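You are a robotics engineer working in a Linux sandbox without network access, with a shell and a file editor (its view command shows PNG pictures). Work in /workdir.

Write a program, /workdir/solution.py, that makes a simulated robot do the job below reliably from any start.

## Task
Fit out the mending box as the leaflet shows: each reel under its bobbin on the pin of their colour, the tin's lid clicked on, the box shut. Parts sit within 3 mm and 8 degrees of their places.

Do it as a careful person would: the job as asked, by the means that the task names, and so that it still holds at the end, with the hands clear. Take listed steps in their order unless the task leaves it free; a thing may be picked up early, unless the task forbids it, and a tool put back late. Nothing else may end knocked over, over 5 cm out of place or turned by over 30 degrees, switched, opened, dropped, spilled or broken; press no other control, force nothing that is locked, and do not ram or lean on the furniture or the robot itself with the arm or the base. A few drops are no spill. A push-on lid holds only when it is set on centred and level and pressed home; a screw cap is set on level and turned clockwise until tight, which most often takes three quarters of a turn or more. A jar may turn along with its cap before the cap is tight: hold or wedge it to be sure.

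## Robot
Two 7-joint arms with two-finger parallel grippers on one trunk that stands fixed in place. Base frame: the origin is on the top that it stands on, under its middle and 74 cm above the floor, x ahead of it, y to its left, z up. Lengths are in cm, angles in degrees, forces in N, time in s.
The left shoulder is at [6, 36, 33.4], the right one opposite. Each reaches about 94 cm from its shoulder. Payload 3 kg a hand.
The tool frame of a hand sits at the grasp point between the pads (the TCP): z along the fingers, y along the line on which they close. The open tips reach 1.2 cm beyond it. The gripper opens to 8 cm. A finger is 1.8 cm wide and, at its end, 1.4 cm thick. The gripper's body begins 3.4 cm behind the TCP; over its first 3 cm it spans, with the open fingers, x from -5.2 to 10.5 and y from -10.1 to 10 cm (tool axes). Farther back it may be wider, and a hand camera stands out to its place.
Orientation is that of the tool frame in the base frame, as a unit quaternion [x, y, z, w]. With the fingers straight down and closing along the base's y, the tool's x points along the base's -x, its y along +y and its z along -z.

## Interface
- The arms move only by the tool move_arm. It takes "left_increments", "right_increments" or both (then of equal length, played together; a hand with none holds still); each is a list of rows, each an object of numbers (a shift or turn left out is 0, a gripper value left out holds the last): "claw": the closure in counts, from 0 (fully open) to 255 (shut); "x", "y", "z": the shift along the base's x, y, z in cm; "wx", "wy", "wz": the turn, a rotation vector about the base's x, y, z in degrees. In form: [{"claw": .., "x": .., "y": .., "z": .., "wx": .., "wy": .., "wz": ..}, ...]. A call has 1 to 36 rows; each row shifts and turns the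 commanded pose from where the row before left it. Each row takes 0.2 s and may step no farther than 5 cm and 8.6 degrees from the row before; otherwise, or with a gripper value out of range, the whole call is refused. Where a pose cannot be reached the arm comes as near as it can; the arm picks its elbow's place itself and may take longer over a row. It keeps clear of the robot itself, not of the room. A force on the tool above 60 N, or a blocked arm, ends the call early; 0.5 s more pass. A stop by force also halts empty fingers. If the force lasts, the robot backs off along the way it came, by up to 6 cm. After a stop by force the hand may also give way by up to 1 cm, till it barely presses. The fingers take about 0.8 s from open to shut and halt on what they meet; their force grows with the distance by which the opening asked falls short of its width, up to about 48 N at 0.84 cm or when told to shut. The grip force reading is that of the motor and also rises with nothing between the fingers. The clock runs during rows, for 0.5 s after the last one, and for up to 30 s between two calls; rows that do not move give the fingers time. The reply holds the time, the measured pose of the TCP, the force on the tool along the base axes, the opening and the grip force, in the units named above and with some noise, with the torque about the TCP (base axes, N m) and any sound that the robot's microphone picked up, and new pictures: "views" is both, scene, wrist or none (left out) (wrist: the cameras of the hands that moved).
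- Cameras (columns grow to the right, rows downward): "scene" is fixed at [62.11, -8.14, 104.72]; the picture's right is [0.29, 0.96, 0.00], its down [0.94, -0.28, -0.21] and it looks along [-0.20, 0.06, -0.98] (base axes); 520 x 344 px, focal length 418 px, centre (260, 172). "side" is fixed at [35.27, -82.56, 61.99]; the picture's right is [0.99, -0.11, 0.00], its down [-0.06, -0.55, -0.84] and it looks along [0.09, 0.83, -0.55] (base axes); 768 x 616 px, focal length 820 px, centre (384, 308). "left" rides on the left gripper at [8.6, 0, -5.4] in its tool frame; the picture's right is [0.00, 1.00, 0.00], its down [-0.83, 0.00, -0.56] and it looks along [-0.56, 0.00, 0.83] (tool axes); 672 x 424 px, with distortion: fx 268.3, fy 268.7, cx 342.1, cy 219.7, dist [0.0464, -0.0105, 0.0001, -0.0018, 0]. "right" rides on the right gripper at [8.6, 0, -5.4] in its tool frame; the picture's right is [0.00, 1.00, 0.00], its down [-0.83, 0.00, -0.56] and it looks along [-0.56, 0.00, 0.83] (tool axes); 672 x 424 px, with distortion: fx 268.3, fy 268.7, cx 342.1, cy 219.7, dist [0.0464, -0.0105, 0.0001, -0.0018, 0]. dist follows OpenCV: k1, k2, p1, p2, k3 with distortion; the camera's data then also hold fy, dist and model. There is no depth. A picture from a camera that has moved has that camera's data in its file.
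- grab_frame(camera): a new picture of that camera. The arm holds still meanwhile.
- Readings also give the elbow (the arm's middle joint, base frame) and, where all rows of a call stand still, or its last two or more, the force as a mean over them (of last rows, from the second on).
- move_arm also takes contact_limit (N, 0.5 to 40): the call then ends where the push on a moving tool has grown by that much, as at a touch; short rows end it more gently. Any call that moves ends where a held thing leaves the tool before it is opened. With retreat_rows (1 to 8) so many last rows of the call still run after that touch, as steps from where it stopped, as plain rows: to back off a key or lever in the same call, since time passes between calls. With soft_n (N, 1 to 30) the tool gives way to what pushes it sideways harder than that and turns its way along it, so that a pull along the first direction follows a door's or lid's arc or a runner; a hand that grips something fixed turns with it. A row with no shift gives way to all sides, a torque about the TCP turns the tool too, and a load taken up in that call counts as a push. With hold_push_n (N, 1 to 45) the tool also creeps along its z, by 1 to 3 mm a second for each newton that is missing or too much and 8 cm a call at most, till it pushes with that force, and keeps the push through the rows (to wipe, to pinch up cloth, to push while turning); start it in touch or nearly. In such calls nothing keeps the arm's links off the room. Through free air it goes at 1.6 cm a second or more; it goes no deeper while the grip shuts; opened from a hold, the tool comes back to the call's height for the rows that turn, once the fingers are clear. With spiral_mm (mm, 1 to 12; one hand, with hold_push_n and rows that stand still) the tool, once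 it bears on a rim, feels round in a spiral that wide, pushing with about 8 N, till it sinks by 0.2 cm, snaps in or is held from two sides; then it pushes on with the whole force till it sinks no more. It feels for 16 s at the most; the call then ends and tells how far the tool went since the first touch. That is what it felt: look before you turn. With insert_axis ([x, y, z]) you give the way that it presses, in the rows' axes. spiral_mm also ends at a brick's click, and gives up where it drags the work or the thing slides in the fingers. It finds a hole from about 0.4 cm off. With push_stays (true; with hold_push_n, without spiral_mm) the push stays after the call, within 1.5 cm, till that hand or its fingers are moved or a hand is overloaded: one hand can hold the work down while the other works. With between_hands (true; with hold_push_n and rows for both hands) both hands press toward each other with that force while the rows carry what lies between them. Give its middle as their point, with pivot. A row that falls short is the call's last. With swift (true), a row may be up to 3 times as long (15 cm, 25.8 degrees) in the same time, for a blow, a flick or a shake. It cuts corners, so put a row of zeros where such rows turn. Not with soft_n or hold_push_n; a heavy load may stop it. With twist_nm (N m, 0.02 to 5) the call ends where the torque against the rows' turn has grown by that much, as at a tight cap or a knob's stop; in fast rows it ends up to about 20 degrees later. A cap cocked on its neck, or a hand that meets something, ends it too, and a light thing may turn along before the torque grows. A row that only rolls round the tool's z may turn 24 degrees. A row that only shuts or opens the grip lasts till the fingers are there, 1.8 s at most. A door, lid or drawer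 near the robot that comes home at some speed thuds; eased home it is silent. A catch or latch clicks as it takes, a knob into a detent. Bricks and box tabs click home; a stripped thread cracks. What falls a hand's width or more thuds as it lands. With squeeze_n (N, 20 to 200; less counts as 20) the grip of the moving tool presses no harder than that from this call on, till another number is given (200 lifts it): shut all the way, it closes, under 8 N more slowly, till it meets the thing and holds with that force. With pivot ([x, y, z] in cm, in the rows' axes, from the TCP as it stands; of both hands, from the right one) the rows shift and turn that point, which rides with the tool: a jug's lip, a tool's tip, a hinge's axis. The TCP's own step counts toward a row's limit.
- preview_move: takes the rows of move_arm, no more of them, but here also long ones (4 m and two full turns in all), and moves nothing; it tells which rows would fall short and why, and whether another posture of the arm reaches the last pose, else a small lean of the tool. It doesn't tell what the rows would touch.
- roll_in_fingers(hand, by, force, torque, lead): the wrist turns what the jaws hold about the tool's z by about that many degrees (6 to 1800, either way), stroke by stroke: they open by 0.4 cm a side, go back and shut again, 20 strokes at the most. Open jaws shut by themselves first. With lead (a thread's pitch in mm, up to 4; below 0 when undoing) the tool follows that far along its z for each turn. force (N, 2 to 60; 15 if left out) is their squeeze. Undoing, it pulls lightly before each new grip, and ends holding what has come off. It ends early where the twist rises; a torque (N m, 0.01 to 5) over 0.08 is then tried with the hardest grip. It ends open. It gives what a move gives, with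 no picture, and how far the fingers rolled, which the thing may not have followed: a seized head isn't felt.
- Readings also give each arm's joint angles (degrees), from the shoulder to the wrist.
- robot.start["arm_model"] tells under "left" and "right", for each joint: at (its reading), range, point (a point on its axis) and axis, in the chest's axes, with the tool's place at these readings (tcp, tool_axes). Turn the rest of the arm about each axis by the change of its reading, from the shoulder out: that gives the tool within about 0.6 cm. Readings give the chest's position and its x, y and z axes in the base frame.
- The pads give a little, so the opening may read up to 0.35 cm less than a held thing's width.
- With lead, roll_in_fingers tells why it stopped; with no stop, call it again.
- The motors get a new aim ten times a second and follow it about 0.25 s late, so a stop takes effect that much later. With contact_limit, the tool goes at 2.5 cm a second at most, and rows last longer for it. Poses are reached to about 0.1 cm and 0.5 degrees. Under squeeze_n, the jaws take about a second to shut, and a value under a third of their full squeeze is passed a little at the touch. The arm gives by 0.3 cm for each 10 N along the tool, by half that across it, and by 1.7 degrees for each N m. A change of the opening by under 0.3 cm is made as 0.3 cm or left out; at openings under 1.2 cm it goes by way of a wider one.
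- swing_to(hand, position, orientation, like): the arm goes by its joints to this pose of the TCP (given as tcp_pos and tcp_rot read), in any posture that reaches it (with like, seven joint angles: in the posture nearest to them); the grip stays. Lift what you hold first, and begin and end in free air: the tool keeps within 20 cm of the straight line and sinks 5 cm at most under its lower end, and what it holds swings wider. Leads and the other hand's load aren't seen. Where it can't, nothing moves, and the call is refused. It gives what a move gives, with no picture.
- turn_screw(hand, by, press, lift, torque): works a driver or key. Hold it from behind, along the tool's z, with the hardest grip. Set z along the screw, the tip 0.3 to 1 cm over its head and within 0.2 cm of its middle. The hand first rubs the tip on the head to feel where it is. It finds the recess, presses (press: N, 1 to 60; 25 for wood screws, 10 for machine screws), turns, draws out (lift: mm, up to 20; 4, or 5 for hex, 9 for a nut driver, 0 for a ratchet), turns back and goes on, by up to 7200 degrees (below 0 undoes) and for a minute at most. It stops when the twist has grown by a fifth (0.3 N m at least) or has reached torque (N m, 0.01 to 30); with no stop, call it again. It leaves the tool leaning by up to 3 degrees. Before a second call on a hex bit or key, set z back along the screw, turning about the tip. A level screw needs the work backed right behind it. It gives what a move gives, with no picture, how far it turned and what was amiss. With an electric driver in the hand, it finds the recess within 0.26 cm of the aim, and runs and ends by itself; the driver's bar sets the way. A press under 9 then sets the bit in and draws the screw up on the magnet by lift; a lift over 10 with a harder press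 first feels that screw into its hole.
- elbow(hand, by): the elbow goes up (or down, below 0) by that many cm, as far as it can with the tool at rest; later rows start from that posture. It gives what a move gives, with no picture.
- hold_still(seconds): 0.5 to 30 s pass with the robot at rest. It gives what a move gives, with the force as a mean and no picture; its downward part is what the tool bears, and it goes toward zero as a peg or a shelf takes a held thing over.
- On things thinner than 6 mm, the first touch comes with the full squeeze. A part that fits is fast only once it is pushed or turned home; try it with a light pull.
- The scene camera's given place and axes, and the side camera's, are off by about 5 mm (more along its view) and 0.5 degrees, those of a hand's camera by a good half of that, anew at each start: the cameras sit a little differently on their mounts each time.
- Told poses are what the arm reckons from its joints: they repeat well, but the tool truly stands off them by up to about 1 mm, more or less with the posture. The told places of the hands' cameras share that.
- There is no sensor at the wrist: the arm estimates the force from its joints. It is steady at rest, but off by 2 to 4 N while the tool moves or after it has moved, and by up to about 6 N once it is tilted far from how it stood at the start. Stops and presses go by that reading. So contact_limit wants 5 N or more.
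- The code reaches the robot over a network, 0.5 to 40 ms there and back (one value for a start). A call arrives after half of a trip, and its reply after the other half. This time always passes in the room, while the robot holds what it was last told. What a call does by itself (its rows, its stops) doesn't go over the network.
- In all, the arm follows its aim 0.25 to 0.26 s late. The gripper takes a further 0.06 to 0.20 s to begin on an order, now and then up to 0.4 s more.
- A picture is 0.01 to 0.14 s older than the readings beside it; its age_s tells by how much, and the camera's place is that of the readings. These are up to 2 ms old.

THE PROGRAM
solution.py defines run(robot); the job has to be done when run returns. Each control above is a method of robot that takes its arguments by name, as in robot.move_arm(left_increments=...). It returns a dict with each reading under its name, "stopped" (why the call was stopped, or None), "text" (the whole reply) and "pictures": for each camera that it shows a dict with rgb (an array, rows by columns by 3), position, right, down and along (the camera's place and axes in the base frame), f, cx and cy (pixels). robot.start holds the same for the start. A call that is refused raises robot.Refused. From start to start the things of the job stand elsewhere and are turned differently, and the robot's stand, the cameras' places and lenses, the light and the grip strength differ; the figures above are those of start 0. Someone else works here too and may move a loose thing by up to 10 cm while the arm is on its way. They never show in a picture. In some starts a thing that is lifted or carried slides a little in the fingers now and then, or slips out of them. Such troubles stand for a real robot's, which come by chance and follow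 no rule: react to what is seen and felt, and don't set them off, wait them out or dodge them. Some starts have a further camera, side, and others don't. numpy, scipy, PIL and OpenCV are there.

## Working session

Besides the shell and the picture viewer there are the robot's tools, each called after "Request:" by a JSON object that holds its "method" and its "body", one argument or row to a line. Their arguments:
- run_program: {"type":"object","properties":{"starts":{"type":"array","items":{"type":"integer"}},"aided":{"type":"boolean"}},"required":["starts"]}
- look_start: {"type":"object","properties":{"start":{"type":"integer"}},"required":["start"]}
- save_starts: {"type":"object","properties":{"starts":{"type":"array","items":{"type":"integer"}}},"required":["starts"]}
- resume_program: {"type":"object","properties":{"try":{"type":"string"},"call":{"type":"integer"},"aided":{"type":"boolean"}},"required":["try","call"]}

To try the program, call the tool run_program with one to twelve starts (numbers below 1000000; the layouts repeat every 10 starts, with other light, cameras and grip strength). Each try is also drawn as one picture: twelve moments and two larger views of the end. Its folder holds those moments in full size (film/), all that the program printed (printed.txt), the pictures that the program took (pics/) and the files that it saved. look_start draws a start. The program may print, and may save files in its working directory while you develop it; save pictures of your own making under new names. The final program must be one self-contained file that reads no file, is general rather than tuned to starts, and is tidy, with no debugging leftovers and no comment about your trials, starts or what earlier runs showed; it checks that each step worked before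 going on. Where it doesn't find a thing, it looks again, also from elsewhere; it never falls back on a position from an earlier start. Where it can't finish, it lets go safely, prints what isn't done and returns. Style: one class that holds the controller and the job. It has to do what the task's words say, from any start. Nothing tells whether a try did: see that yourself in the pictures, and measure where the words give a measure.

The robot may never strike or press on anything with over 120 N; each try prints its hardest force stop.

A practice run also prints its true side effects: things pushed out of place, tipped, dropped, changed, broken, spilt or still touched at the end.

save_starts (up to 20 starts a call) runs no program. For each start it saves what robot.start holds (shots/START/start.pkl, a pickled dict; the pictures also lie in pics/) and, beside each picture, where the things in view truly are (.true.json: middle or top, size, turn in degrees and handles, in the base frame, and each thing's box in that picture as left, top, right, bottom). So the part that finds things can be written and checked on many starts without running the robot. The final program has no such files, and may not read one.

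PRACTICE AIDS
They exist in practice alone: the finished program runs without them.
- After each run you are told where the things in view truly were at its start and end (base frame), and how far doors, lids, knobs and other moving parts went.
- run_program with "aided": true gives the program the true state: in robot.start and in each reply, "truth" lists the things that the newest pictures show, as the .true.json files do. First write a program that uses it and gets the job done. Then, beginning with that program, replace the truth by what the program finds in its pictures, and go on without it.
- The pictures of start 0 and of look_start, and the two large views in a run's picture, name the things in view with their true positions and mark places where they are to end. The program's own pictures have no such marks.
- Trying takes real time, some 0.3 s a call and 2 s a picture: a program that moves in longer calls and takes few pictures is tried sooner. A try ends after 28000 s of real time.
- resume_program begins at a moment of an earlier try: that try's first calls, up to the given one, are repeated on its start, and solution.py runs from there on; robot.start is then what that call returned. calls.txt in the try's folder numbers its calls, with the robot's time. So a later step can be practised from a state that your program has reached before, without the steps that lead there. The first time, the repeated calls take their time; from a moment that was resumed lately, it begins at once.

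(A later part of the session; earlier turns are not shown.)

View /workdir/dev/a.png

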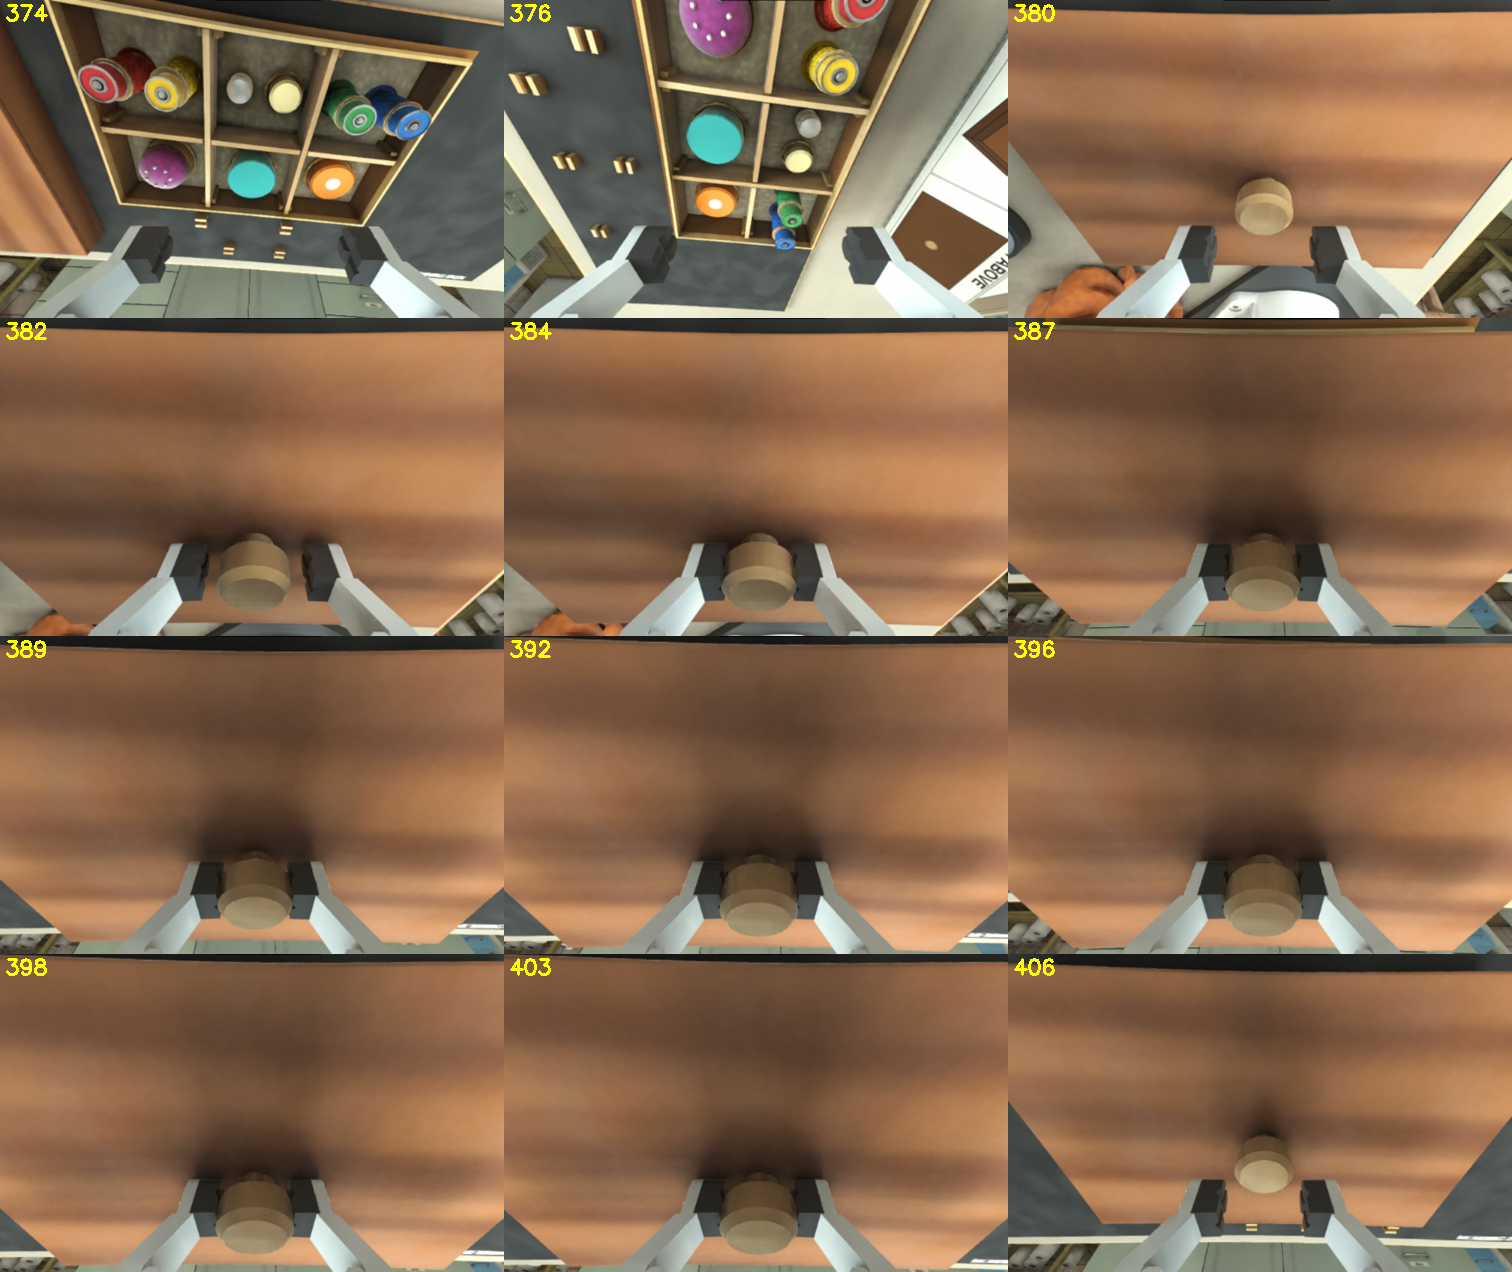

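```bash
cd /workdir && ls && cat runs/025_start69/calls.txt | sed -n 335,375p
```

```text
data
dev
old
pics
runs
shots
solution.py
src
start0
335 517.1 s grab_frame
336 520.3 s move_arm
337 520.3 s grab_frame
338 523.5 s move_arm
339 523.5 s grab_frame
340 525.2 s preview_move
341 530.7 s move_arm
342 530.7 s grab_frame
343 533.5 s move_arm
344 533.5 s grab_frame
345 535.0 s move_arm
346 535.0 s grab_frame
347 536.2 s move_arm
348 543.6 s move_arm
349 543.6 s grab_frame
350 546.9 s move_arm
351 546.9 s grab_frame
352 547.9 s move_arm
353 550.2 s move_arm
354 550.2 s grab_frame
355 551.6 s move_arm
356 553.0 s move_arm
357 553.0 s grab_frame
358 556.4 s move_arm
359 556.4 s grab_frame
360 557.6 s move_arm
361 558.3 s move_arm
362 559.0 s move_arm
363 561.6 s move_arm
364 561.6 s grab_frame
365 563.2 s move_arm
366 564.3 s move_arm
367 564.3 s grab_frame
368 569.7 s move_arm
```

```bash
cd /workdir && sed -n 1,420p src/d_job.py
```

```text
# --------------------------------------------------------------------- job

SURE = 0.3
ATTEMPTS = 6
MAT_MIDDLE, MAT_HALF = np.array([0.6, -5.9]), np.array([38.6, 16.1])
LEVEL = np.array([1, 1, 0.1, 0, 0, 5])
STILL = 0.03 * LEVEL


class MendingBox:
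    """Drives the left arm through the leaflet's steps; the right arm keeps out of the way."""

    def __init__(self, robot):
        self.robot = robot
        self.reply = robot.start
        self.hand = self.aim = self.read_pose("left")
        self.told_mount = inverse(self.hand) @ camera_pose(robot.start["pictures"]["left"])
        self.mount, self.gains = self.told_mount, np.ones(3)
        self.shoulders = {side: np.array(robot.start["arm_model"][side]["point"][0][:2]) for side in ("left", "right")}
        self.things = kit()
        self.box = self.mat = self.view = None
        self.room, self.feet = [], []
        self.held = self.in_hand = None
        self.clicked = False

    # ---- the arm

    def read_pose(self, side):
        pose = frame(*self.reply[f"{side}_tcp_pos"])
        pose[:3, :3] = Rotation.from_quat(self.reply[f"{side}_tcp_rot"]).as_matrix()
        return pose @ FINGERS_DOWN

    @property
    def width(self):
        return self.reply["left_gripper_width"]

    def bearing(self, pose):
        """The hand's yaw at this place with its last joint in the middle of its range."""
        way = pose[:2, 3] - self.shoulders["left"]
        return np.degrees(np.arctan2(way[1], way[0])) + np.mean(self.robot.start["arm_model"]["left"]["range"][6])

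    def wrist_turn(self, pose):
        return wrap(yaw_of(pose) - self.bearing(pose))

    def path(self, start, end, step):
        """Poses along a straight line, eased at both ends, turning the way that the wrist allows."""
        ends = []
        for pose in (start, end):
            yaw = self.bearing(pose) + self.wrist_turn(pose)
            ends.append(np.r_[pose[:3, 3], yaw, rotation_vector(frame(yaw=-yaw) @ pose)])
        change = ends[1] - ends[0]
        rows = max(np.linalg.norm(change[:3]) / step, (abs(change[3]) + np.linalg.norm(change[4:])) / 8.4)
        pace = np.ones(max(1, int(np.ceil(rows))))
        if step > 1 and rows > 0.5:
            pace = np.r_[0.5, pace[1:], 0.5]
        states = ends[0] + np.outer(np.cumsum(pace) / pace.sum(), change)
        return [frame(*state[:4], lean=state[4:]) for state in states]

    @staticmethod
    def rows_along(poses):
        steps = [np.r_[b[:3, 3] - a[:3, 3], rotation_vector(b @ inverse(a))] for a, b in zip(poses, poses[1:])]
        return [dict(zip(("x", "y", "z", "wx", "wy", "wz"), map(float, step))) for step in steps]

    def play(self, rows, **options):
        """Run rows on the left arm; tells whether they ran to their end without a touch."""
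        for first in range(0, len(rows), 36):
            self.reply = self.robot.move_arm(left_increments=rows[first:first + 36], **options)
            self.hand = self.read_pose("left")
            self.clicked |= any(sound in str(self.reply.get("heard")) for sound in ("snap", "click"))
            note(self, options)  #DBG
            stopped = self.reply["stopped"] or ""
            if stopped:
                self.aim = self.hand
            empty = self.held and self.width < 0.4 * min(self.held.width, self.held.shape.height)
            if empty or self.held and "left the tool" in stopped:
                self.held.pose = frame(*self.hand[:2, 3], self.mat[2, 3])
                self.held.lost, self.held = True, None
                raise RuntimeError("it slipped out of the fingers")
            if stopped and "contact_limit" not in options:
                raise RuntimeError(f"the arm was stopped: {stopped}")
            if stopped:
                return False
        return True

    @staticmethod
    def claw(width):
        return int(round(255 * (1 - np.clip(width / 8, 0, 1))))

    def follow(self, poses, opening=None, **options):
        """Go through the poses; `opening` is a row's number and the width that the fingers take from there on."""
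        rows = self.rows_along([self.aim] + poses)
        if opening:
            rows[opening[0]]["claw"] = self.claw(opening[1])
        self.aim = poses[-1]
        return self.play(rows, **options)

    def move(self, pose, step=3.5, **options):
        return self.follow(self.path(self.aim, pose, step), **options)

    def settle(self, pose, within, size):
        """Take out what the arm falls short of a nearby pose in free air, for a thing of this half size."""
        for _ in range(3):
            turn = np.radians(np.linalg.norm(rotation_vector(pose @ inverse(self.hand))))
            log("    settle", (inverse(pose) @ self.hand)[:3, 3], rotation_vector(inverse(pose) @ self.hand))  #DBG
            if max(np.linalg.norm((pose - self.hand)[:3, 3] * [1, 1, 0.5]), turn * size) < within:
                break
            self.aim = self.hand
            self.move(pose, 1.0)
        self.aim = self.hand

    def open_to(self, width):
        self.play([{"claw": self.claw(width)}, {"z": 0.0}])

    def grip(self, force):
        self.play([{"claw": 255}, {"z": 0.0}, {"z": 0.0}], squeeze_n=force)

    def carried_points(self):
        points = [PALM_POINTS, finger_points(self.width)]
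        if self.held:
            points.append(carry(self.in_hand, self.held.shape.edges[:, :3]))
        return np.vstack(points)

    def cruising_height(self, pose):
        """The height at which a hand turned like this, and its load, clear everything on the mat."""
        return max(map(top_of, self.blocks(but=self.held))) + 0.8 - (self.carried_points() @ pose[2, :3]).min()

    def above(self, pose):
        return raised(pose, max(0, self.cruising_height(pose) - pose[2, 3]))

    def travel(self, *stops, width=None):
        """Rise, and pass over the things to above the last stop, giving the leaflet a wide berth."""
        corner = self.above(self.aim)
        poses = self.path(self.aim, corner, 1.5) if corner[2, 3] > self.aim[2, 3] + 0.1 else []
        opening, points = width and (len(poses), width), self.carried_points()[::3]
        for stop in stops:
            stop = self.above(stop)
            for pose in self.path(corner, stop, 3.0)[:-1]:
                depth = 0.5 - distance_to(carry(pose, points), self.room[:1]).min()
                poses.append(frame(*(-1.15 * max(depth, 0) * self.mat[:3, 1])) @ pose)
            poses.append(stop)
            corner = stop
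        poses = [p for a, b in zip([self.aim] + poses, poses)
                 for p in (self.path(a, b, 3) if np.linalg.norm(b[:3, 3] - a[:3, 3]) > 4.5 else [b])]
        self.follow(poses + poses[-1:], opening)
        self.aim = self.hand

    def lower(self, pose):
        """Shift to over a pose and feel the way down to it between the pads; tells whether that way was free."""
        way = UP - pose[2, 1] * pose[:3, 1]
        over = frame(*(way / way[2] * (self.aim[2, 3] - pose[2, 3]))) @ pose
        return self.follow(self.path(self.aim, over, 1) + self.path(over, pose, 0.5), contact_limit=10)

    def within_reach(self, pose):
        poses = self.path(self.aim, self.above(pose), 3.0)
        rows = self.rows_along([self.aim, *poses[2:-1:3], poses[-1], pose])
        return "fall short" not in self.robot.preview_move(left_increments=rows)["text"]

    def move_right(self, pose, width):
        """Take the right hand straight to a pose and then set its fingers; gives their opening."""
        start = self.read_pose("right")
        change = np.r_[(pose - start)[:3, 3], rotation_vector(pose @ inverse(start))]
        count = int(max(np.linalg.norm(change[:3]) / 3, np.linalg.norm(change[3:]) / 7)) + 5
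        rows = self.rows_along([nudged(start, share * change) for share in np.linspace(0, 1, min(count, 33))])
        self.reply = self.robot.move_arm(right_increments=rows)
        log("  right", (self.read_pose("right") - pose)[:3, 3], rotation_vector(self.read_pose("right") @ inverse(pose)), self.reply["right_joint angles"], self.reply["right_gripper_width"], self.reply["right_ft_force"], self.reply["stopped"])  #DBG
        self.reply = self.robot.move_arm(right_increments=[{"claw": self.claw(width)}, {"z": 0.0}])
        return self.reply["right_gripper_width"]

    def park_right_arm(self):
        self.move_right(frame(*(self.shoulders["right"] + [39, -12]), 34, -30), 8)

    # ---- looking

    def look(self):
        """A picture from the hand's camera, which also gives the hand's pose more finely."""
        self.reply = {**self.reply, **self.robot.grab_frame(camera="left")}
        picture = self.reply["pictures"]["left"]
        self.hand = camera_pose(picture) @ inverse(self.told_mount)
        fingers = blocks_at(self.hand, finger_blocks(self.width))
        self.view = make_view(picture, self.hand @ self.mount, fingers, self.gains)
        self.view.hand = self.hand
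        keep(self, self.view)  #DBG
        return self.view

    def pose_of(self, thing):
        if thing is self.held:
            return self.hand @ self.in_hand
        return self.box @ thing.home if thing.done else thing.pose

    def blocks(self, but=None, box=True):
        """The space taken by all that has been found."""
        blocks = self.feet + (blocks_at(self.box, BOX.blocks) if box else [])
        for thing in self.things:
            if thing is not but and not thing.lost:
                blocks += blocks_at(self.pose_of(thing), thing.shape.blocks)
        return blocks

    def ground(self):
        """The box's floor, the mat and the table."""
        return (blocks_at(self.box, [brick(0, 0, -5, 0, 12.8, 8.3)])
                + blocks_at(self.mat, [brick(*MAT_MIDDLE, -5, 0, *MAT_HALF), brick(0, 0, -9, -0.6, 99, 99)]))

    def find_box(self, view, near, radius, height, enough=0.25):
        rests = [frame(z=near[2], yaw=yaw) for yaw in range(0, 360, 4)]
        sightings = search(view, BOX, rests, near, radius, self.blocks(box=False), height, count=2)
        log("box", sightings[:1])  #DBG
        if sightings and sightings[0].score > enough:
            self.box = sightings[0].pose
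            return True
        return False

    def track_box(self, views):
        """Bring the box's pose up to date; tells whether the views show the box.

        Past its own lid, so little of it shows that its pose can only be confirmed.
        """
        blocks, glimpse = self.blocks(box=False), self.held and self.held.shape is BOX_LID
        sighting = judge(views, BOX, fit(views, BOX, self.box, STILL if glimpse else LEVEL, blocks), blocks)
        if sighting.edges < 0.45 and not glimpse:
            pose = fit(views, BOX, home_in(views[0], BOX, self.box, blocks).pose, LEVEL, blocks)
            sighting = clearest(sighting, judge(views, BOX, pose, blocks))
        log("  track box", sighting.seen, [sighting], self.box)  #DBG
        if sighting.edges > 0.35:
            self.box = sighting.pose
            return True
        if glimpse:
            return sighting.edges > 0.15 or sighting.seen < 80
        return any(self.find_box(view, self.box[:3, 3], 14, 0.1) for view in views)

    def look_down(self, place, height, turn):
        """A view from so high above a place on the mat, with the wrist turned so far from its middle."""
        place = self.mat @ frame(*carry(inverse(self.mat), place[:3, 3])[:2].clip([-27, -24], [42, 5]), height)
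        self.travel(frame(*place[:3, 3], self.bearing(place) + turn), width=8)
        return self.look()

    def look_round(self, place, height=13):
        turns = sorted((-135, -45, 45, 135), reverse=bool(self.wrist_turn(self.aim) > 0))
        return [self.look_down(place, height, turn) for turn in turns]

    def first_views(self):
        """Views of the table from the scene camera, and then from the raised hand too."""
        for y in (None, -10, 10):
            if y is not None:
                self.move(frame(52, y, 34, -30))
                yield self.look()
            picture = self.robot.grab_frame(camera="scene")["pictures"]["scene"]
            yield make_view(picture, camera_pose(picture))

    def get_bearings(self):
        self.park_right_arm()
        for view in self.first_views():
            if self.find_box(view, np.array([45.0, 0, 1]), 55, 0.1, 0.1):
                first = self.box
                self.lay_out_room(first)
                if self.calibrate() or self.calibrate():
                    moved = np.abs(carry(self.box - first, BOX.edges[:, :3])).max() > 3
                    return self.lay_out_room(raised(first, (self.box - first)[2, 3]) if moved else self.box)
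        raise RuntimeError("the box was not found")

    def lay_out_room(self, box):
        """The mat's frame, and what the hand has to keep clear of: the leaflet and the robot's feet."""
        self.mat = box @ frame(z=BOX_FOOT)
        leaflet = blocks_at(self.mat @ frame(-3, 12, lean=(-29, 0, 0)), [brick(0, 10, -5, 33, 32, 10)])
        self.room = leaflet + [drum(0, 0, 0, 60, 9), drum(*self.shoulders["right"], 0, 45, 10)]

    def inside_mat(self, points):
        """How far the points lie inside the mat's wooden border."""
        return (MAT_HALF - abs(carry(inverse(self.mat), points)[..., :2] - MAT_MIDDLE)).min(-1)

    def calibrate(self):
        """Find the camera's colour cast and how it sits on the hand, from views of the box and the fingers.

        Tells whether the views agree.
        """
        views, traces, pads, linings = [], [], [], []
        for turn, height in ((50, 20.5), (120, 13.5), (35, 11.5), (-50, 13.5), (-130, 11.5)):
            view = self.look_down(self.box @ frame(0, -1), height, turn)
            if not self.find_box(view, self.box[:3, 3], 14, *((0.5, 0.25) if views else (1.2, 0.15))):
                if not views:
                    return False
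                continue
            pose = fit([view], BOX, self.box, (1, 1, 1, 1, 1, 1))
            views.append(view)
            traces.append(trace(view, outline(view, BOX, pose), pose, 1.5))
            pads.append(self.trace_pads(view))
            floor = grid(span(10, 0.25), span(1, 0.5), [0])
            floor = carry(pose, floor[in_sight(view, BOX, pose, floor, [])])
            linings += list(pixel_values(view.image, project(view, floor)))
            if linings:
                self.gains = LINING / np.median(linings, axis=0).clip(30)

        def errors(values):
            mount = nudged(self.told_mount, values[:6])
            box = nudged(self.box, np.r_[values[6:9], 0, 0, values[9]])
            wobbles = values[10:].reshape(-1, 6)
            parts = []
            for view, traced, pad, wobble in zip(views, traces, pads, wobbles):
                parts += [misses(view, traced, box, nudged(view.hand, wobble) @ mount),
                          misses(view, pad, np.eye(4), mount)]
            parts = np.concatenate(parts)
            softened = parts / (1 + (parts / 0.3) ** 2) ** 0.25
            return np.r_[softened, (wobbles * [30, 30, 30, 12, 12, 12]).ravel(), values[:6]]

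        values = least_squares(errors, np.zeros(10 + 6 * len(views))).x
        log("calibration", len(views), np.percentile(abs(errors(values)), [50, 85, 95]), abs(values[10:]).max(), abs(values[:6]).max())  #DBG
        if sum(len(pad.points) > 0.85 * len(PAD_LINES) for pad in pads) < 2 or len(views) < 3:
            return False
        if np.percentile(abs(errors(values)), 90) > 0.7 or abs(values[10:]).max() > 0.25:
            return False
        self.mount = nudged(self.told_mount, values[:6])
        self.box = nudged(self.box, np.r_[values[6:9], 0, 0, values[9]])
        log("mount", values[:6].round(3).tolist(), "wobble", abs(values[10:].reshape(-1, 6)).max(0).round(3).tolist(), self.box[:3, 3], yaw_of(self.box), [len(p.points) for p in pads])  #DBG
        return True

    @staticmethod
    def trace_pads(view):
        """The lines of the open fingers' pads in a view, wherever the camera sits on its mount."""
        pose = view.hand
        for reach, step, blur in ((1.6, 0.1, 2), (0.2, 0.04, 1)):
            poses = pose @ nudged_all(np.eye(4), grid(*[span(reach, step)] * 3, [0], [0], [0]), np.zeros(3))
            pose = poses[edge_scores(view, PAD_LINES, poses, blur).argmax()]
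        pads = Record(edges=PAD_LINES, blocks=[], middle=np.zeros(3))
        return trace(view, PAD_LINES, fit([changed(view, blocks=[])], pads, pose, (1, 1, 1, 0, 0, 0)), 1.5)

    def rests(self, thing, yaws=range(0, 180, 5)):
        """The ways in which a thing may stand on the mat."""
        return [frame(z=self.mat[2, 3], yaw=yaw_of(self.mat) + yaw) for yaw in (yaws if thing.shape.symmetry else [0])]

    def mat_border(self):
        """The wood round the mat, whose edges are not those of a divider."""
        middles = MAT_MIDDLE + radials(4)[:, :2] * (MAT_HALF + 59)
        return blocks_at(self.mat, [brick(x, y, -5, 1, 60, 60) for x, y in middles])

    def fixtures(self):
        """The leaflet and the robot's feet, without the margin that the hand gives them."""
        return [changed(block, half=block.half - 2.5) for block in self.room]

    def standing(self, views, thing, near, radius, rests):
        """Sightings of a thing standing on the mat, best first."""
        blocks = self.blocks(but=thing) + self.ground()[:1] + self.fixtures() + self.mat_border() * thing.board
        return identify(views, thing.shape, rests, near[:3, 3], radius, blocks)

    def spot(self, views, thing, near, radius, rests, enough=0.27):
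        """Search the views for a thing standing on the mat; tells whether it was found."""
        sightings = self.standing(views, thing, near, radius, rests)
        log("  spot " + thing.name, sightings[:1], self.mat if sightings else "", [round(float(s.score), 2) for s in sightings if np.abs(s.pose - sightings[0].pose).max() > 1.5][:2])  #DBG
        if sightings and sightings[0].score > enough:
            thing.pose, thing.lost = sightings[0].pose, False
            return True
        return False

    def survey(self):
        """Look along the whole mat for every thing, the large ones first."""
        views = []
        for x in (31, 14, -4, -20):
            self.travel(self.mat @ frame(x, -6, 16, 195), width=8)
            views.append(self.look())
        middle = self.mat @ frame(*MAT_MIDDLE)
        for thing in sorted(self.things, key=lambda t: -t.shape.half.max()):
            if not self.spot(views, thing, middle, 48, self.rests(thing, (0, 90))) and thing.shape.symmetry:
                self.spot(views, thing, middle, 48, self.rests(thing))
        for thing in self.things:
            self.note_berth(thing)

    def note_berth(self, thing):
        """Remember where a thing first stood. A divider stands in feet, which stay on the mat."""
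        if thing.berth is None and not thing.lost:
            thing.berth = frame(*thing.pose[:2, 3], self.mat[2, 3], yaw_of(thing.pose))
            self.feet += blocks_at(thing.berth, DIVIDER_FEET * thing.board)

    def seeds(self, views, thing, near, blocks):
        """Sets of rough poses for a thing that may lie anyhow near a place on the mat, and how rough they are."""
        shape = thing.shape
        if thing.board:
            edges = straight_edges(views, near[2], blocks + self.mat_border())
            for some in (edges[:6], edges[6:18]):
                yield edge_seeds(shape, some), 0.5
        elif shape is BOX_LID:
            turns = [frame(yaw=yaw, lean=(a, b, 0)) for yaw, a, b in grid(range(0, 180, 4), span(18, 6), span(12, 6))]
            yield colour_seeds(views, shape, near, turns, 6 + shape.height), 2.1
        else:
            turns = leaning(5, [0, 180] + [90] * 14)
            yield self.rested(shape, colour_seeds(views, shape, near, turns, 1 + 2 * shape.half.max())), 0.4
            turns = leaning(5, [*range(0, 181, 15), 90, 90, 90])
            underside = changed(shape, key=int(shape.patches[0, 6]), anchor=shape.patches[0, :3])
            for guise in (shape, underside):
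                yield colour_seeds(views, guise, near, turns, 6 + shape.height), 0.6 * np.sqrt(shape.half.max())

    def rested(self, shape, poses):
        """Poses of a round shape on its side or on an end, lowered onto the mat or the box's floor."""
        middles = carry_all(poses, shape.middle[None])[:, 0]
        in_box = (abs(carry(inverse(self.box), middles)) < BOX.half)[:, :2].all(1)
        heights = np.where(abs(poses[:, 2, 2]) > 0.5, shape.half[2], shape.half[0])
        poses[:, 2, 3] += self.mat[2, 3] - BOX_FOOT * in_box + heights - middles[:, 2]
        return poses

    def lying_near(self, views, shape, place, blocks):
        """Sightings of a round shape at rest, on its side or on an end, close to a rough pose."""
        poses = frame(*carry(place, shape.middle)) @ np.vstack([leaning(10, [90]), leaning(360, [0, 180])])
        steps, sightings = grid(span(1.4, 0.14), span(1.4, 0.14), [0], [0], [0], [0]), []
        for pose in self.rested(shape, poses @ frame(*-shape.middle)):
            pose = best_of(views, shape, pose, nudged_all(pose, steps, shape.middle), 1.2, blocks)
            sightings.append(judge(views, shape, pose, blocks))
        return [polish(views, shape, s.pose, blocks, 0.15) for s in sorted(sightings, key=lambda s: -s.score)[:6]]

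    def seek(self, views, thing, place, enough=0.27):
        """Search views from all round a place for a thing that may lie anyhow; gives the likeliest sighting."""
        shape, blocks = thing.shape, self.blocks(but=thing) + self.ground() + self.fixtures()
        solids = [block for block in blocks if not block.round or block.half.min() > 0.65]
        known = [(BOX, self.box)] + [(other.shape, self.pose_of(other)) for other in self.things if not other.lost]
        views = [with_depth(dim_edges_of(view, known * (shape is not BOX_LID)), blocks) for view in views]

        def choose(sightings, *others, detail=0.0):
            sightings = sightings + [judge(views, shape, other.pose, blocks) for other in others]
            odds = np.array([1 if self.inside_mat(carry(s.pose, shape.middle)) > 2 else 0.65 for s in sightings])
            return likeliest(sightings, odds, shape, blocks, solids, detail)

        starts = [sighting.pose for sighting in self.standing(views, thing, place, 20, self.rests(thing))[:3]]
        best = choose([polish(views, shape, pose, blocks) for pose in starts + [place, self.box @ thing.home]])
        for seeds, spread in self.seeds(views, thing, np.r_[place[:2, 3], self.mat[2, 3]], blocks):
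```

```bash
cd /workdir && sed -n 420,760p src/d_job.py
```

```text
        for seeds, spread in self.seeds(views, thing, np.r_[place[:2, 3], self.mat[2, 3]], blocks):
            if best.score < 0.5 + 0.08 * thing.board:
                best = choose(hunt(views, shape, seeds, spread, blocks, solids), best)
        if best.score < 0.5 and not shape.symmetry:
            best = choose(self.lying_near(views, shape, best.pose, blocks), best)
        flip = frame(z=shape.height, lean=(180, 0, 0))
        if not thing.two_faced:
            sightings = [polish(views, shape, pose, blocks, 0.15) for pose in (best.pose, best.pose @ flip)]
            best = choose(sightings + [judge(views, shape, s.pose @ flip, blocks) for s in sightings], detail=0.5)
        elif tilt_of(best.pose) > 90:
            best.pose = best.pose @ flip
        if not shape.symmetry and not 6 < tilt_of(best.pose) < 174:
            upright = frame(*(carry(best.pose, shape.middle) - shape.middle), yaw_of(self.box))
            best.pose = upright if tilt_of(best.pose) < 90 else upright @ flip
        log("  seek " + thing.name, float(best.score), [best], self.mat, "tilt", tilt_of(best.pose))  #DBG
        if best.score > enough + 0.15 * bool(shape.symmetry):
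            thing.pose, thing.lost = best.pose, False
        return best

    def places_for(self, thing, sightings):
        """Where to look for a thing, and how sure of it to be there; a doubtful sighting gets a closer look."""
        places = [self.mat @ frame(*at) for at in ((0, 0), (22, 2), (14, -15), (-8, -15), (-24, 0), (36, -10))]
        for place in places if thing.pose is None else [thing.pose] + places:
            yield place, 0.35
            if sightings[-1].score > 0.18:
                yield sightings[-1].pose, 0.26
        yield max(sightings, key=lambda sighting: sighting.score).pose, 0.17

    def look_for(self, thing):
        """Search for a missing thing, and for what it may have knocked; gives the views that show it."""
        sightings = []
        for place, enough in self.places_for(thing, sightings):
            views = self.look_round(place, 16 if thing.shape.symmetry else 13)
            disturbed = [other for other in self.things if not (other.lost or other.done)
                         and np.linalg.norm((other.pose - place)[:2, 3]) < 12 and self.is_gone(views, other)]
            for other in disturbed:
                other.lost = True
            for other in disturbed:
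                self.seek(views, other, place)
            sightings.append(self.seek(views, thing, place, enough))
            if not thing.lost:
                return views
        raise RuntimeError("it was not found")

    def is_gone(self, views, thing):
        """Whether the views show the place of a thing without it."""
        blocks = self.blocks(but=thing)
        sighting = judge(views, thing.shape, fit(views, thing.shape, self.pose_of(thing), LEVEL, blocks), blocks)
        log("  there?", thing.name, sighting.seen, [sighting], self.pose_of(thing))  #DBG
        return sighting.seen > 80 and sighting.edges < 0.2

    def locate(self, view, thing):
        """Bring the pose of a thing that should be in view up to date."""
        blocks = self.blocks(but=thing) + self.ground()
        sighting = home_in(view, thing.shape, thing.pose, self.blocks(but=thing))
        still = judge([view], thing.shape, fit([view], thing.shape, thing.pose, STILL, blocks), blocks)
        log("  locate", [sighting], thing.pose, "still", float(still.score))  #DBG
        best, doubt = max(sighting.score, still.score), 0.2 * (thing.shape is BOX_LID)
        if best < 0.5 and self.spot([view], thing, thing.pose, 12, self.rests(thing), max(0.45, best + 0.15)):
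            return
        if sighting.score > max((SURE + doubt) * (sighting.edges < 0.6), still.score - 0.05, 0.1):
            thing.pose = sighting.pose
        elif still.score < 0.2 + doubt:
            raise RuntimeError("it is no longer where it was")

    # ---- taking and setting down

    def comfort(self, pose):
        """Up to 1, how far a pose of the hand keeps from the room and from the ends of the wrist's range."""
        room = distance_to(carry(pose, PALM_POINTS), self.room).min()
        turn = abs(self.wrist_turn(pose))
        return min(room, 3 * room, 1) - 0.002 * turn - 0.2 * max(turn - 140, 0)

    def merit(self, pose, width, blocks):
        """How good a pose of the hand is: room round the fingers and the palm, and comfort."""
        near = [b for b in blocks if np.linalg.norm((b.pose - pose)[:3, 3]) < 14 + b.half.max()]
        points = carry(pose, finger_points(width)), carry(pose, PALM_POINTS)
        fingers, palm = distance_to(points[0], near), distance_to(points[1], near).min()
        ground = min(distance_to(part, self.ground()).min() - gap for part, gap in zip(points, (0.07, 0.4)))
        clash = -min(fingers.min() - 0.03, palm, 3 * ground, 0)
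        return 4 * min(fingers[20:].min(), 0.8) + 2 * min(palm, 0.3) - 10 * clash - 8 * (clash > 0) + self.comfort(pose)

    def best_in_reach(self, plans):
        """Of plans with a hand's pose and a worth, the best that the arm can reach."""
        plans = sorted(plans, key=lambda plan: -plan.worth)
        while plans:
            if self.within_reach(plans[0].hand):
                return plans[0]
            plans = [plan for plan in plans if np.abs((plan.hand - plans[0].hand) * [1, 1, 1, 0.05]).max() > 0.15]
        raise RuntimeError("it is out of reach")

    def grasp_plans(self, thing, tried):
        """The grips on a thing as it lies, each with the fingers' opening; those already tried are worth less."""
        blocks, plans = self.blocks(but=thing), []
        for grip in grips_on(thing):
            hand = thing.pose @ grip.pose
            if tilt_of(hand) < 63 and abs(hand[2, 1]) < 0.5:
                again = sum(np.abs((hand - old) * [1, 1, 1, 0.2]).max() < 0.25 for old in tried)
                shut = self.merit(hand, grip.width, blocks)
                for spare in (1.4, 0.6):
                    merit = min(shut, self.merit(hand, grip.width + spare, blocks))
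                    free = merit > -3
                    worth = merit - grip.drawback - 1.8 * (spare < 1 or not free) - 1.5 * again
                    plans.append(changed(grip, hand=hand, opening=grip.width + spare, free=free, worth=worth))
        return plans

    def in_a_ring(self, thing):
        """Whether a thing sits down in one of the box's rings, so that it cannot be drawn along."""
        points = carry(inverse(self.box) @ thing.pose, thing.shape.edges[:, :3])
        return distance_to(points, [drum(x, -ROW, -1, 0.2, radius) for x, radius in SEATS.values()]).min() < 0

    def way_out(self, thing, plans):
        """The level shift, along a free way, after which one of the planned grips on a thing has the most room."""
        blocks, points = self.blocks(but=thing), carry(thing.pose, thing.shape.edges[:, :3])
        walls = [block for block in blocks + self.room
                 if top_of(block) > points[:, 2].min() + 0.2 and distance_to(points, [block]).min() < 8]
        plans = [plan for plan in plans if plan.opening < plan.width + 1 and self.comfort(plan.hand) > -3]
        fingers = np.array([carry(plan.hand, finger_points(plan.opening)[::2]) for plan in plans])
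        drawbacks = np.array([plan.drawback for plan in plans])

        def gain(shift):
            way = points[::2] + np.linspace(0, shift, int(np.linalg.norm(shift) / 0.3) + 2)[:, None]
            gaps = distance_to(way, walls).min(1).clip(None, 0)
            if gaps.min() < gaps[0] - 0.1 or gaps[2:].min(initial=0) < -0.17 or not plans:
                return -np.inf
            sides, below = (distance_to(fingers + shift, some).min(1) for some in (walls, self.ground()))
            order = np.argsort(drawbacks - 20 * sides.clip(None, 0.5) + 20 * (below < 0.07))
            roomy = [plans[i] for i in (*order[:12], *order[12:200:10])]
            room = max(min(self.merit(frame(*shift) @ plan.hand, width, blocks) for width in (plan.opening, plan.width))
                       - plan.drawback for plan in roomy)
            return room - 0.3 * np.linalg.norm(shift) - 4 * thing.board * abs(shift @ thing.pose[:3, 1])

        ways = radials(16) @ frame(yaw=yaw_of(thing.pose if thing.board else self.box))[:3, :3].T
        return max([np.zeros(3)] + [length * way for way in ways for length in (0.6, 1.1, 1.6, 2.2, 3, 4.5)], key=gain)

    def drag(self, thing, shift):
        """Lay the shut fingers on a hemmed-in thing and draw it along."""
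        blocks, middle = self.blocks(but=thing), carry(thing.pose, thing.shape.middle)
        points = carry(thing.pose, thing.shape.edges[:, :3])
        top = points[np.hypot(*(points - middle).T[:2]) < 2.6, 2].max() + FINGER_TIP
        plans, shift = [], frame(*(shift + 0.2 * unit(shift)))
        for x, y, yaw in grid(span(0.8, 0.4), span(0.8, 0.4), range(0, 360, 15)):
            hand = frame(*(middle[:2] + (x, y)), top, yaw_of(self.box) + yaw)
            room = min(self.merit(pose, 0, blocks) for pose in (hand, shift @ hand))
            plans.append(Record(hand=hand, worth=room - 4 * np.hypot(x, y)))
        hand = self.best_in_reach(plans).hand
        log("  drag", shift[:3, 3] @ self.mat[:3, :3], hand[:3, 3] - middle, self.merit(hand, 0, blocks))  #DBG
        self.travel(hand)
        self.grip(25)
        if self.lower(raised(hand, 0.5)) and not self.move(raised(hand, -0.8), 0.2, contact_limit=6):
            self.follow([self.aim] * 4 + self.path(self.aim, shift @ self.aim, 0.25), hold_push_n=8)
            self.aim = self.hand
            log("  dragged", (self.hand - hand)[:3, 3] @ self.mat[:3, :3], self.reply["left_ft_force"])  #DBG
        self.move(self.above(self.aim), 1.0)
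        thing.lost = True
        self.track_box([self.look_down(self.box, 13, 45)])

    def vantage(self, thing, plan):
        """Above a grasp, turned from it no more than it takes to see the thing well; a board never edge-on."""
        turns = (0, 60, -60, 120, -120, 180)[thing.board:6 - thing.board]
        poses = [self.above(frame(*plan.hand[:3, 3], yaw_of(plan.hand) + turn)) for turn in turns]
        poses = [pose for pose in poses if self.comfort(pose) > 0.2] or [max(poses, key=self.comfort)]
        blocks, counts = self.blocks(but=thing), []
        for pose in poses:
            view = changed(self.view, pose=pose @ self.mount, blocks=blocks_at(pose, finger_blocks(plan.opening)))
            counts.append(len(outline(view, thing.shape, thing.pose, blocks)))
        return next(pose for pose, count in zip(poses, counts) if count >= 0.7 * max(counts))

    def reach_round(self, thing, tried):
        """Bring the open fingers round a thing, following it if it is moved; gives the plan of the grip."""
        for _ in range(3):
            plan, before = self.best_in_reach(self.grasp_plans(thing, tried)), thing.pose
            log("  grasp worth", plan.worth, "drawback", plan.drawback, "open", plan.opening, "tilt", tilt_of(plan.hand), "in hand", tilt_of(plan.pose), plan.pose[:3, 3])  #DBG
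            self.travel(self.vantage(thing, plan), width=plan.opening)
            high = self.look()
            self.locate(high, thing)
            if np.abs(thing.pose - before).max() < 0.6:
                break
        else:
            raise RuntimeError("its place is not clear")
        self.aim = self.hand
        if tilt_of(plan.hand) > 3:
            self.travel(thing.pose @ plan.pose)
        if not self.lower(thing.pose @ plan.pose) and (self.hand - thing.pose @ plan.pose)[2, 3] > 0.25:
            tried.append(plan.hand)
            raise RuntimeError("the fingers met something on their way down")
        low, shape, blocks = self.look(), thing.shape, self.blocks(but=thing)
        lean = 3 * (tilt_of(thing.pose) > 0.01)
        slack = (0.3, 0.3, 0.05, lean, lean, 5 * bool(shape.symmetry or lean))
        sighting = judge([low], shape, fit([high, low], shape, thing.pose, slack, blocks), blocks)
        if sighting.edges < 0.25 and not (lean or shape.symmetry):
            sighting = home_in(low, shape, thing.pose, blocks)
        if sighting.edges < 0.25:
            sighting = judge([low], shape, polish([high, low], shape, thing.pose, blocks, 0.25).pose, blocks)
        log("  low", sighting.seen, [sighting], thing.pose)  #DBG
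        shift = np.linalg.norm(((sighting.pose - thing.pose) @ plan.pose)[:3, 3])
        if sighting.seen > 30:
            if sighting.edges < 0.22 or shift > 0.6:
                tried.append(plan.hand)
                raise RuntimeError("it is not between the fingers")
            thing.pose = sighting.pose
        self.settle(thing.pose @ plan.pose, 0.12, shape.half.max())
        return plan

    def pick(self, thing, tried):
        """Take a thing up; tells whether it is held so that it can go straight into the box."""
        plan = self.reach_round(thing, tried)
        off = inverse(self.hand) @ thing.pose @ plan.pose
        self.in_hand = frame(off[0, 3], 0, off[2, 3], lean=rotation_vector(off) * [0, 1, 0]) @ inverse(plan.squared)
        self.grip(200 if thing.shape.symmetry and plan.width == thing.width else 25)
        log("  gripped", self.width, self.reply["left_grasp_force"], self.in_hand[:3, 3])  #DBG
        if not max(0.15, plan.width - 0.7) < self.width < plan.width + 0.3:
            self.open_to(plan.opening)
            tried.append(plan.hand)
            raise RuntimeError("the grip missed it")
        self.held = thing
        self.see_in_hand(self.look(), standing=True)
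        if thing.board:
            self.level_board()
        self.move(raised(self.aim, 1.2), 0.6)
        return plan.drawback < 1

    def level_board(self):
        """Raise the lower end of a held divider that slopes, so that it does not jam between the box's walls."""
        along = self.pose_of(self.held)[:3, 0]
        if abs(along[2]) > 0.02:
            lift = abs(along[2]) * self.held.shape.half[0] * UP
            turn = np.degrees(np.arcsin(along[2])) * unit(np.cross(UP, along))
            self.move(nudged(self.aim, np.r_[lift, turn], carry(self.in_hand, self.held.shape.middle)), 0.4)

    def turn_upright(self):
        """Hand a divider that is held flat or upside down to the right hand, which turns it, and take it back."""
        thing, inverted = self.held, tilt_of(self.in_hand) > 135
        quarter = frame(yaw=90 if inverted else 90 * np.sign(self.in_hand[1, 2]))
        self.travel(frame(*(self.shoulders["right"] + [46, 33 + self.in_hand[0, 3]]), self.mat[2, 3] + 27, -90))
        middle = carry(self.pose_of(thing), thing.shape.middle)
        vice = frame(*middle, lean=(90, 0, 0)) @ frame(z=thing.shape.half[0] - 0.6, yaw=-90 * inverted)
        try:
            self.move_right(vice @ frame(z=8), 6)
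            if not 0.15 < self.move_right(vice, 0) < 0.9:
                raise RuntimeError("the right hand missed it")
            self.held = None
            self.open_to(5)
            self.move(raised(self.aim, 4), 1.0)
            for _ in range(1 + inverted):
                vice = vice @ quarter
                self.move_right(vice, 0)
            self.in_hand = frame(-thing.grip[0], 0, -thing.grip[2])
            self.move(frame(*(middle - thing.shape.middle), -90) @ inverse(self.in_hand), 1.0)
            self.grip(200)
            self.held = thing
        finally:
            self.move_right(self.read_pose("right"), 6)
            self.move_right(vice @ frame(z=8), 6)
            self.park_right_arm()

    def see_in_hand(self, view, standing=False):
        """Bring the held thing's pose in the fingers up to date. While it still stands, its height is known."""
        shape, axes, blocks = self.held.shape, view.hand[:3, :3], self.blocks(but=self.held)
        pose, turns = view.hand @ self.in_hand, bool(shape.symmetry)

        def refit(slack, x=(0,), z=(0,), pitch=(0,), yaw=(0,), blur=0.8, reaches=(3, 2, 1.5)):
            poses = view.hand @ nudged_all(np.eye(4), grid(x, [0], z, [0], pitch, yaw), np.zeros(3)) @ self.in_hand
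            start = best_of([view], shape, pose, poses, blur, blocks)
            return judge([view], shape, fit([view], shape, start, slack, blocks, axes, reaches), blocks)

        def credit(slid):
            slide = inverse(view.hand) @ slid.pose @ inverse(self.in_hand)
            return slid.edges - 0.13 - 0.3 * abs(slide[0, 3]) - 0.004 * tilt_of(slide)

        sighting = refit((0.01, 0.01, 0.005, 0.03, 0.03, 0.2 * turns), reaches=(2, 1.5))
        steady = sighting  #DBG
        if standing and not self.held.board:
            sighting = clearest(sighting, refit((0.1, 0.1, 0.02, 0.3, 0.3, 2 * turns), x=span(0.3, 0.03)))
        elif shape is BOX_LID:
            slack = (0.03, 0.02, 0.03, 0.1, 1, 1)
            slid = refit(slack, z=span(0.6, 0.1), pitch=span(5, 1), yaw=span(10, 0.4), blur=2)
            sighting = clearest(refit(slack), slid)
        elif not self.held.board:
            limits = [(0.1, 0.8, 12), (0.8, 0.8, 12), (1.3, 1.3, 34)][:3 if sighting.edges < 0.25 else 2]
            slid = max((refit((0.2, 0.05, 0.2, 0.3, 3, 0), span(x, 0.1), span(z, 0.1), span(pitch, 2))
                        for x, z, pitch in limits), key=credit)
            if credit(slid) > max(sighting.edges, 0.15):
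                sighting = slid
        log("  in hand", [steady], view.hand, *(["| SLID" * (not standing) or "|", [sighting], view.hand] * (sighting is not steady)))  #DBG
        self.in_hand = inverse(view.hand) @ sighting.pose

    def goal(self, home, yaw):
        """The hand's pose, turned as near to this yaw as it may be, with which the held thing is at `home`."""
        spin = yaw - yaw_of(home @ inverse(self.in_hand))
        if self.held.shape.symmetry:
            spin = 180 * round(spin / 180)
        return home @ frame(yaw=spin) @ inverse(self.in_hand)

    def bring(self, goal):
        """Carry the held thing to above the hand's pose `goal`, turning long things clear of box and leaflet."""
        stops = [goal]
        if self.held.shape.symmetry and abs(wrap(yaw_of(goal) - yaw_of(self.aim))) > 10:
            spot = carry(self.mat, (0, -8, 0)) if self.held.shape is BOX_LID else self.held.berth[:3, 3]
            stops[:0] = [frame(*spot, yaw_of(pose)) for pose in (self.aim, goal)]
        self.travel(*stops)

    def best_goal(self, home):
        """The hand's pose with the most room round it in which the held thing is at `home`."""
        blocks, goals = self.blocks(but=self.held), [self.goal(home, yaw) for yaw in range(0, 360, 5)]
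        return max(goals, key=lambda goal: self.merit(goal, self.width + 0.5, blocks))

    def hover(self, thing):
        """Carry the held thing to over its home, wherever the box now is; gives the hand's yaw there."""
        for _ in range(3):
            before, goal = self.box, self.best_goal(self.box @ thing.home)
            log("  place yaw", wrap(yaw_of(goal) - yaw_of(self.box)), self.merit(goal, self.width + 0.5, self.blocks(but=thing)))  #DBG
            self.bring(self.above(goal) @ frame(1, 0, 3) if thing.shape is BOX_LID else goal)
            view = self.look()
            self.see_in_hand(view)
            if not self.track_box([view]):
                break
            if np.abs((self.box - before) @ thing.home).max() < 0.8:
                self.aim = self.hand
                return yaw_of(goal)
        raise RuntimeError("the box is no longer where it was")

    def push_home(self, goal, snug):
        """Go down to the goal by feel, and push on from within `snug` of it; gives how far above it the hand ends."""
        near = raised(goal, 0.3)
        self.follow(self.path(self.aim, near, 0.25) + self.path(near, raised(goal, -0.3), 0.13), contact_limit=8)
        log("  inserted", (inverse(goal) @ self.hand)[:3, 3], self.reply["left_ft_force"], self.width)  #DBG
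        if 0.1 < self.hand[2, 3] - goal[2, 3] < snug:
            self.move(raised(goal, -1.0), 0.2, contact_limit=22)
            log("  pushed", (inverse(goal) @ self.hand)[:3, 3], self.reply["left_ft_force"], self.width)  #DBG
        return self.hand[2, 3] - goal[2, 3]

    def slot_in(self, thing):
        """Dip one end of a divider into the box and bring it up to the wall; then level it and slide it down."""
        yaw, half = self.hover(thing), thing.shape.half[0]
        goal = self.goal(self.box @ thing.home, yaw)
        corner = self.in_hand[:3, 3] - [half, 0, 0]

        def dipped(inward, height, rise):
            pitch = -np.degrees(rise / (2 * half))
            return nudged(goal, np.r_[inward * goal[:3, 0] + height * UP, pitch * goal[:3, 1]], corner)
```

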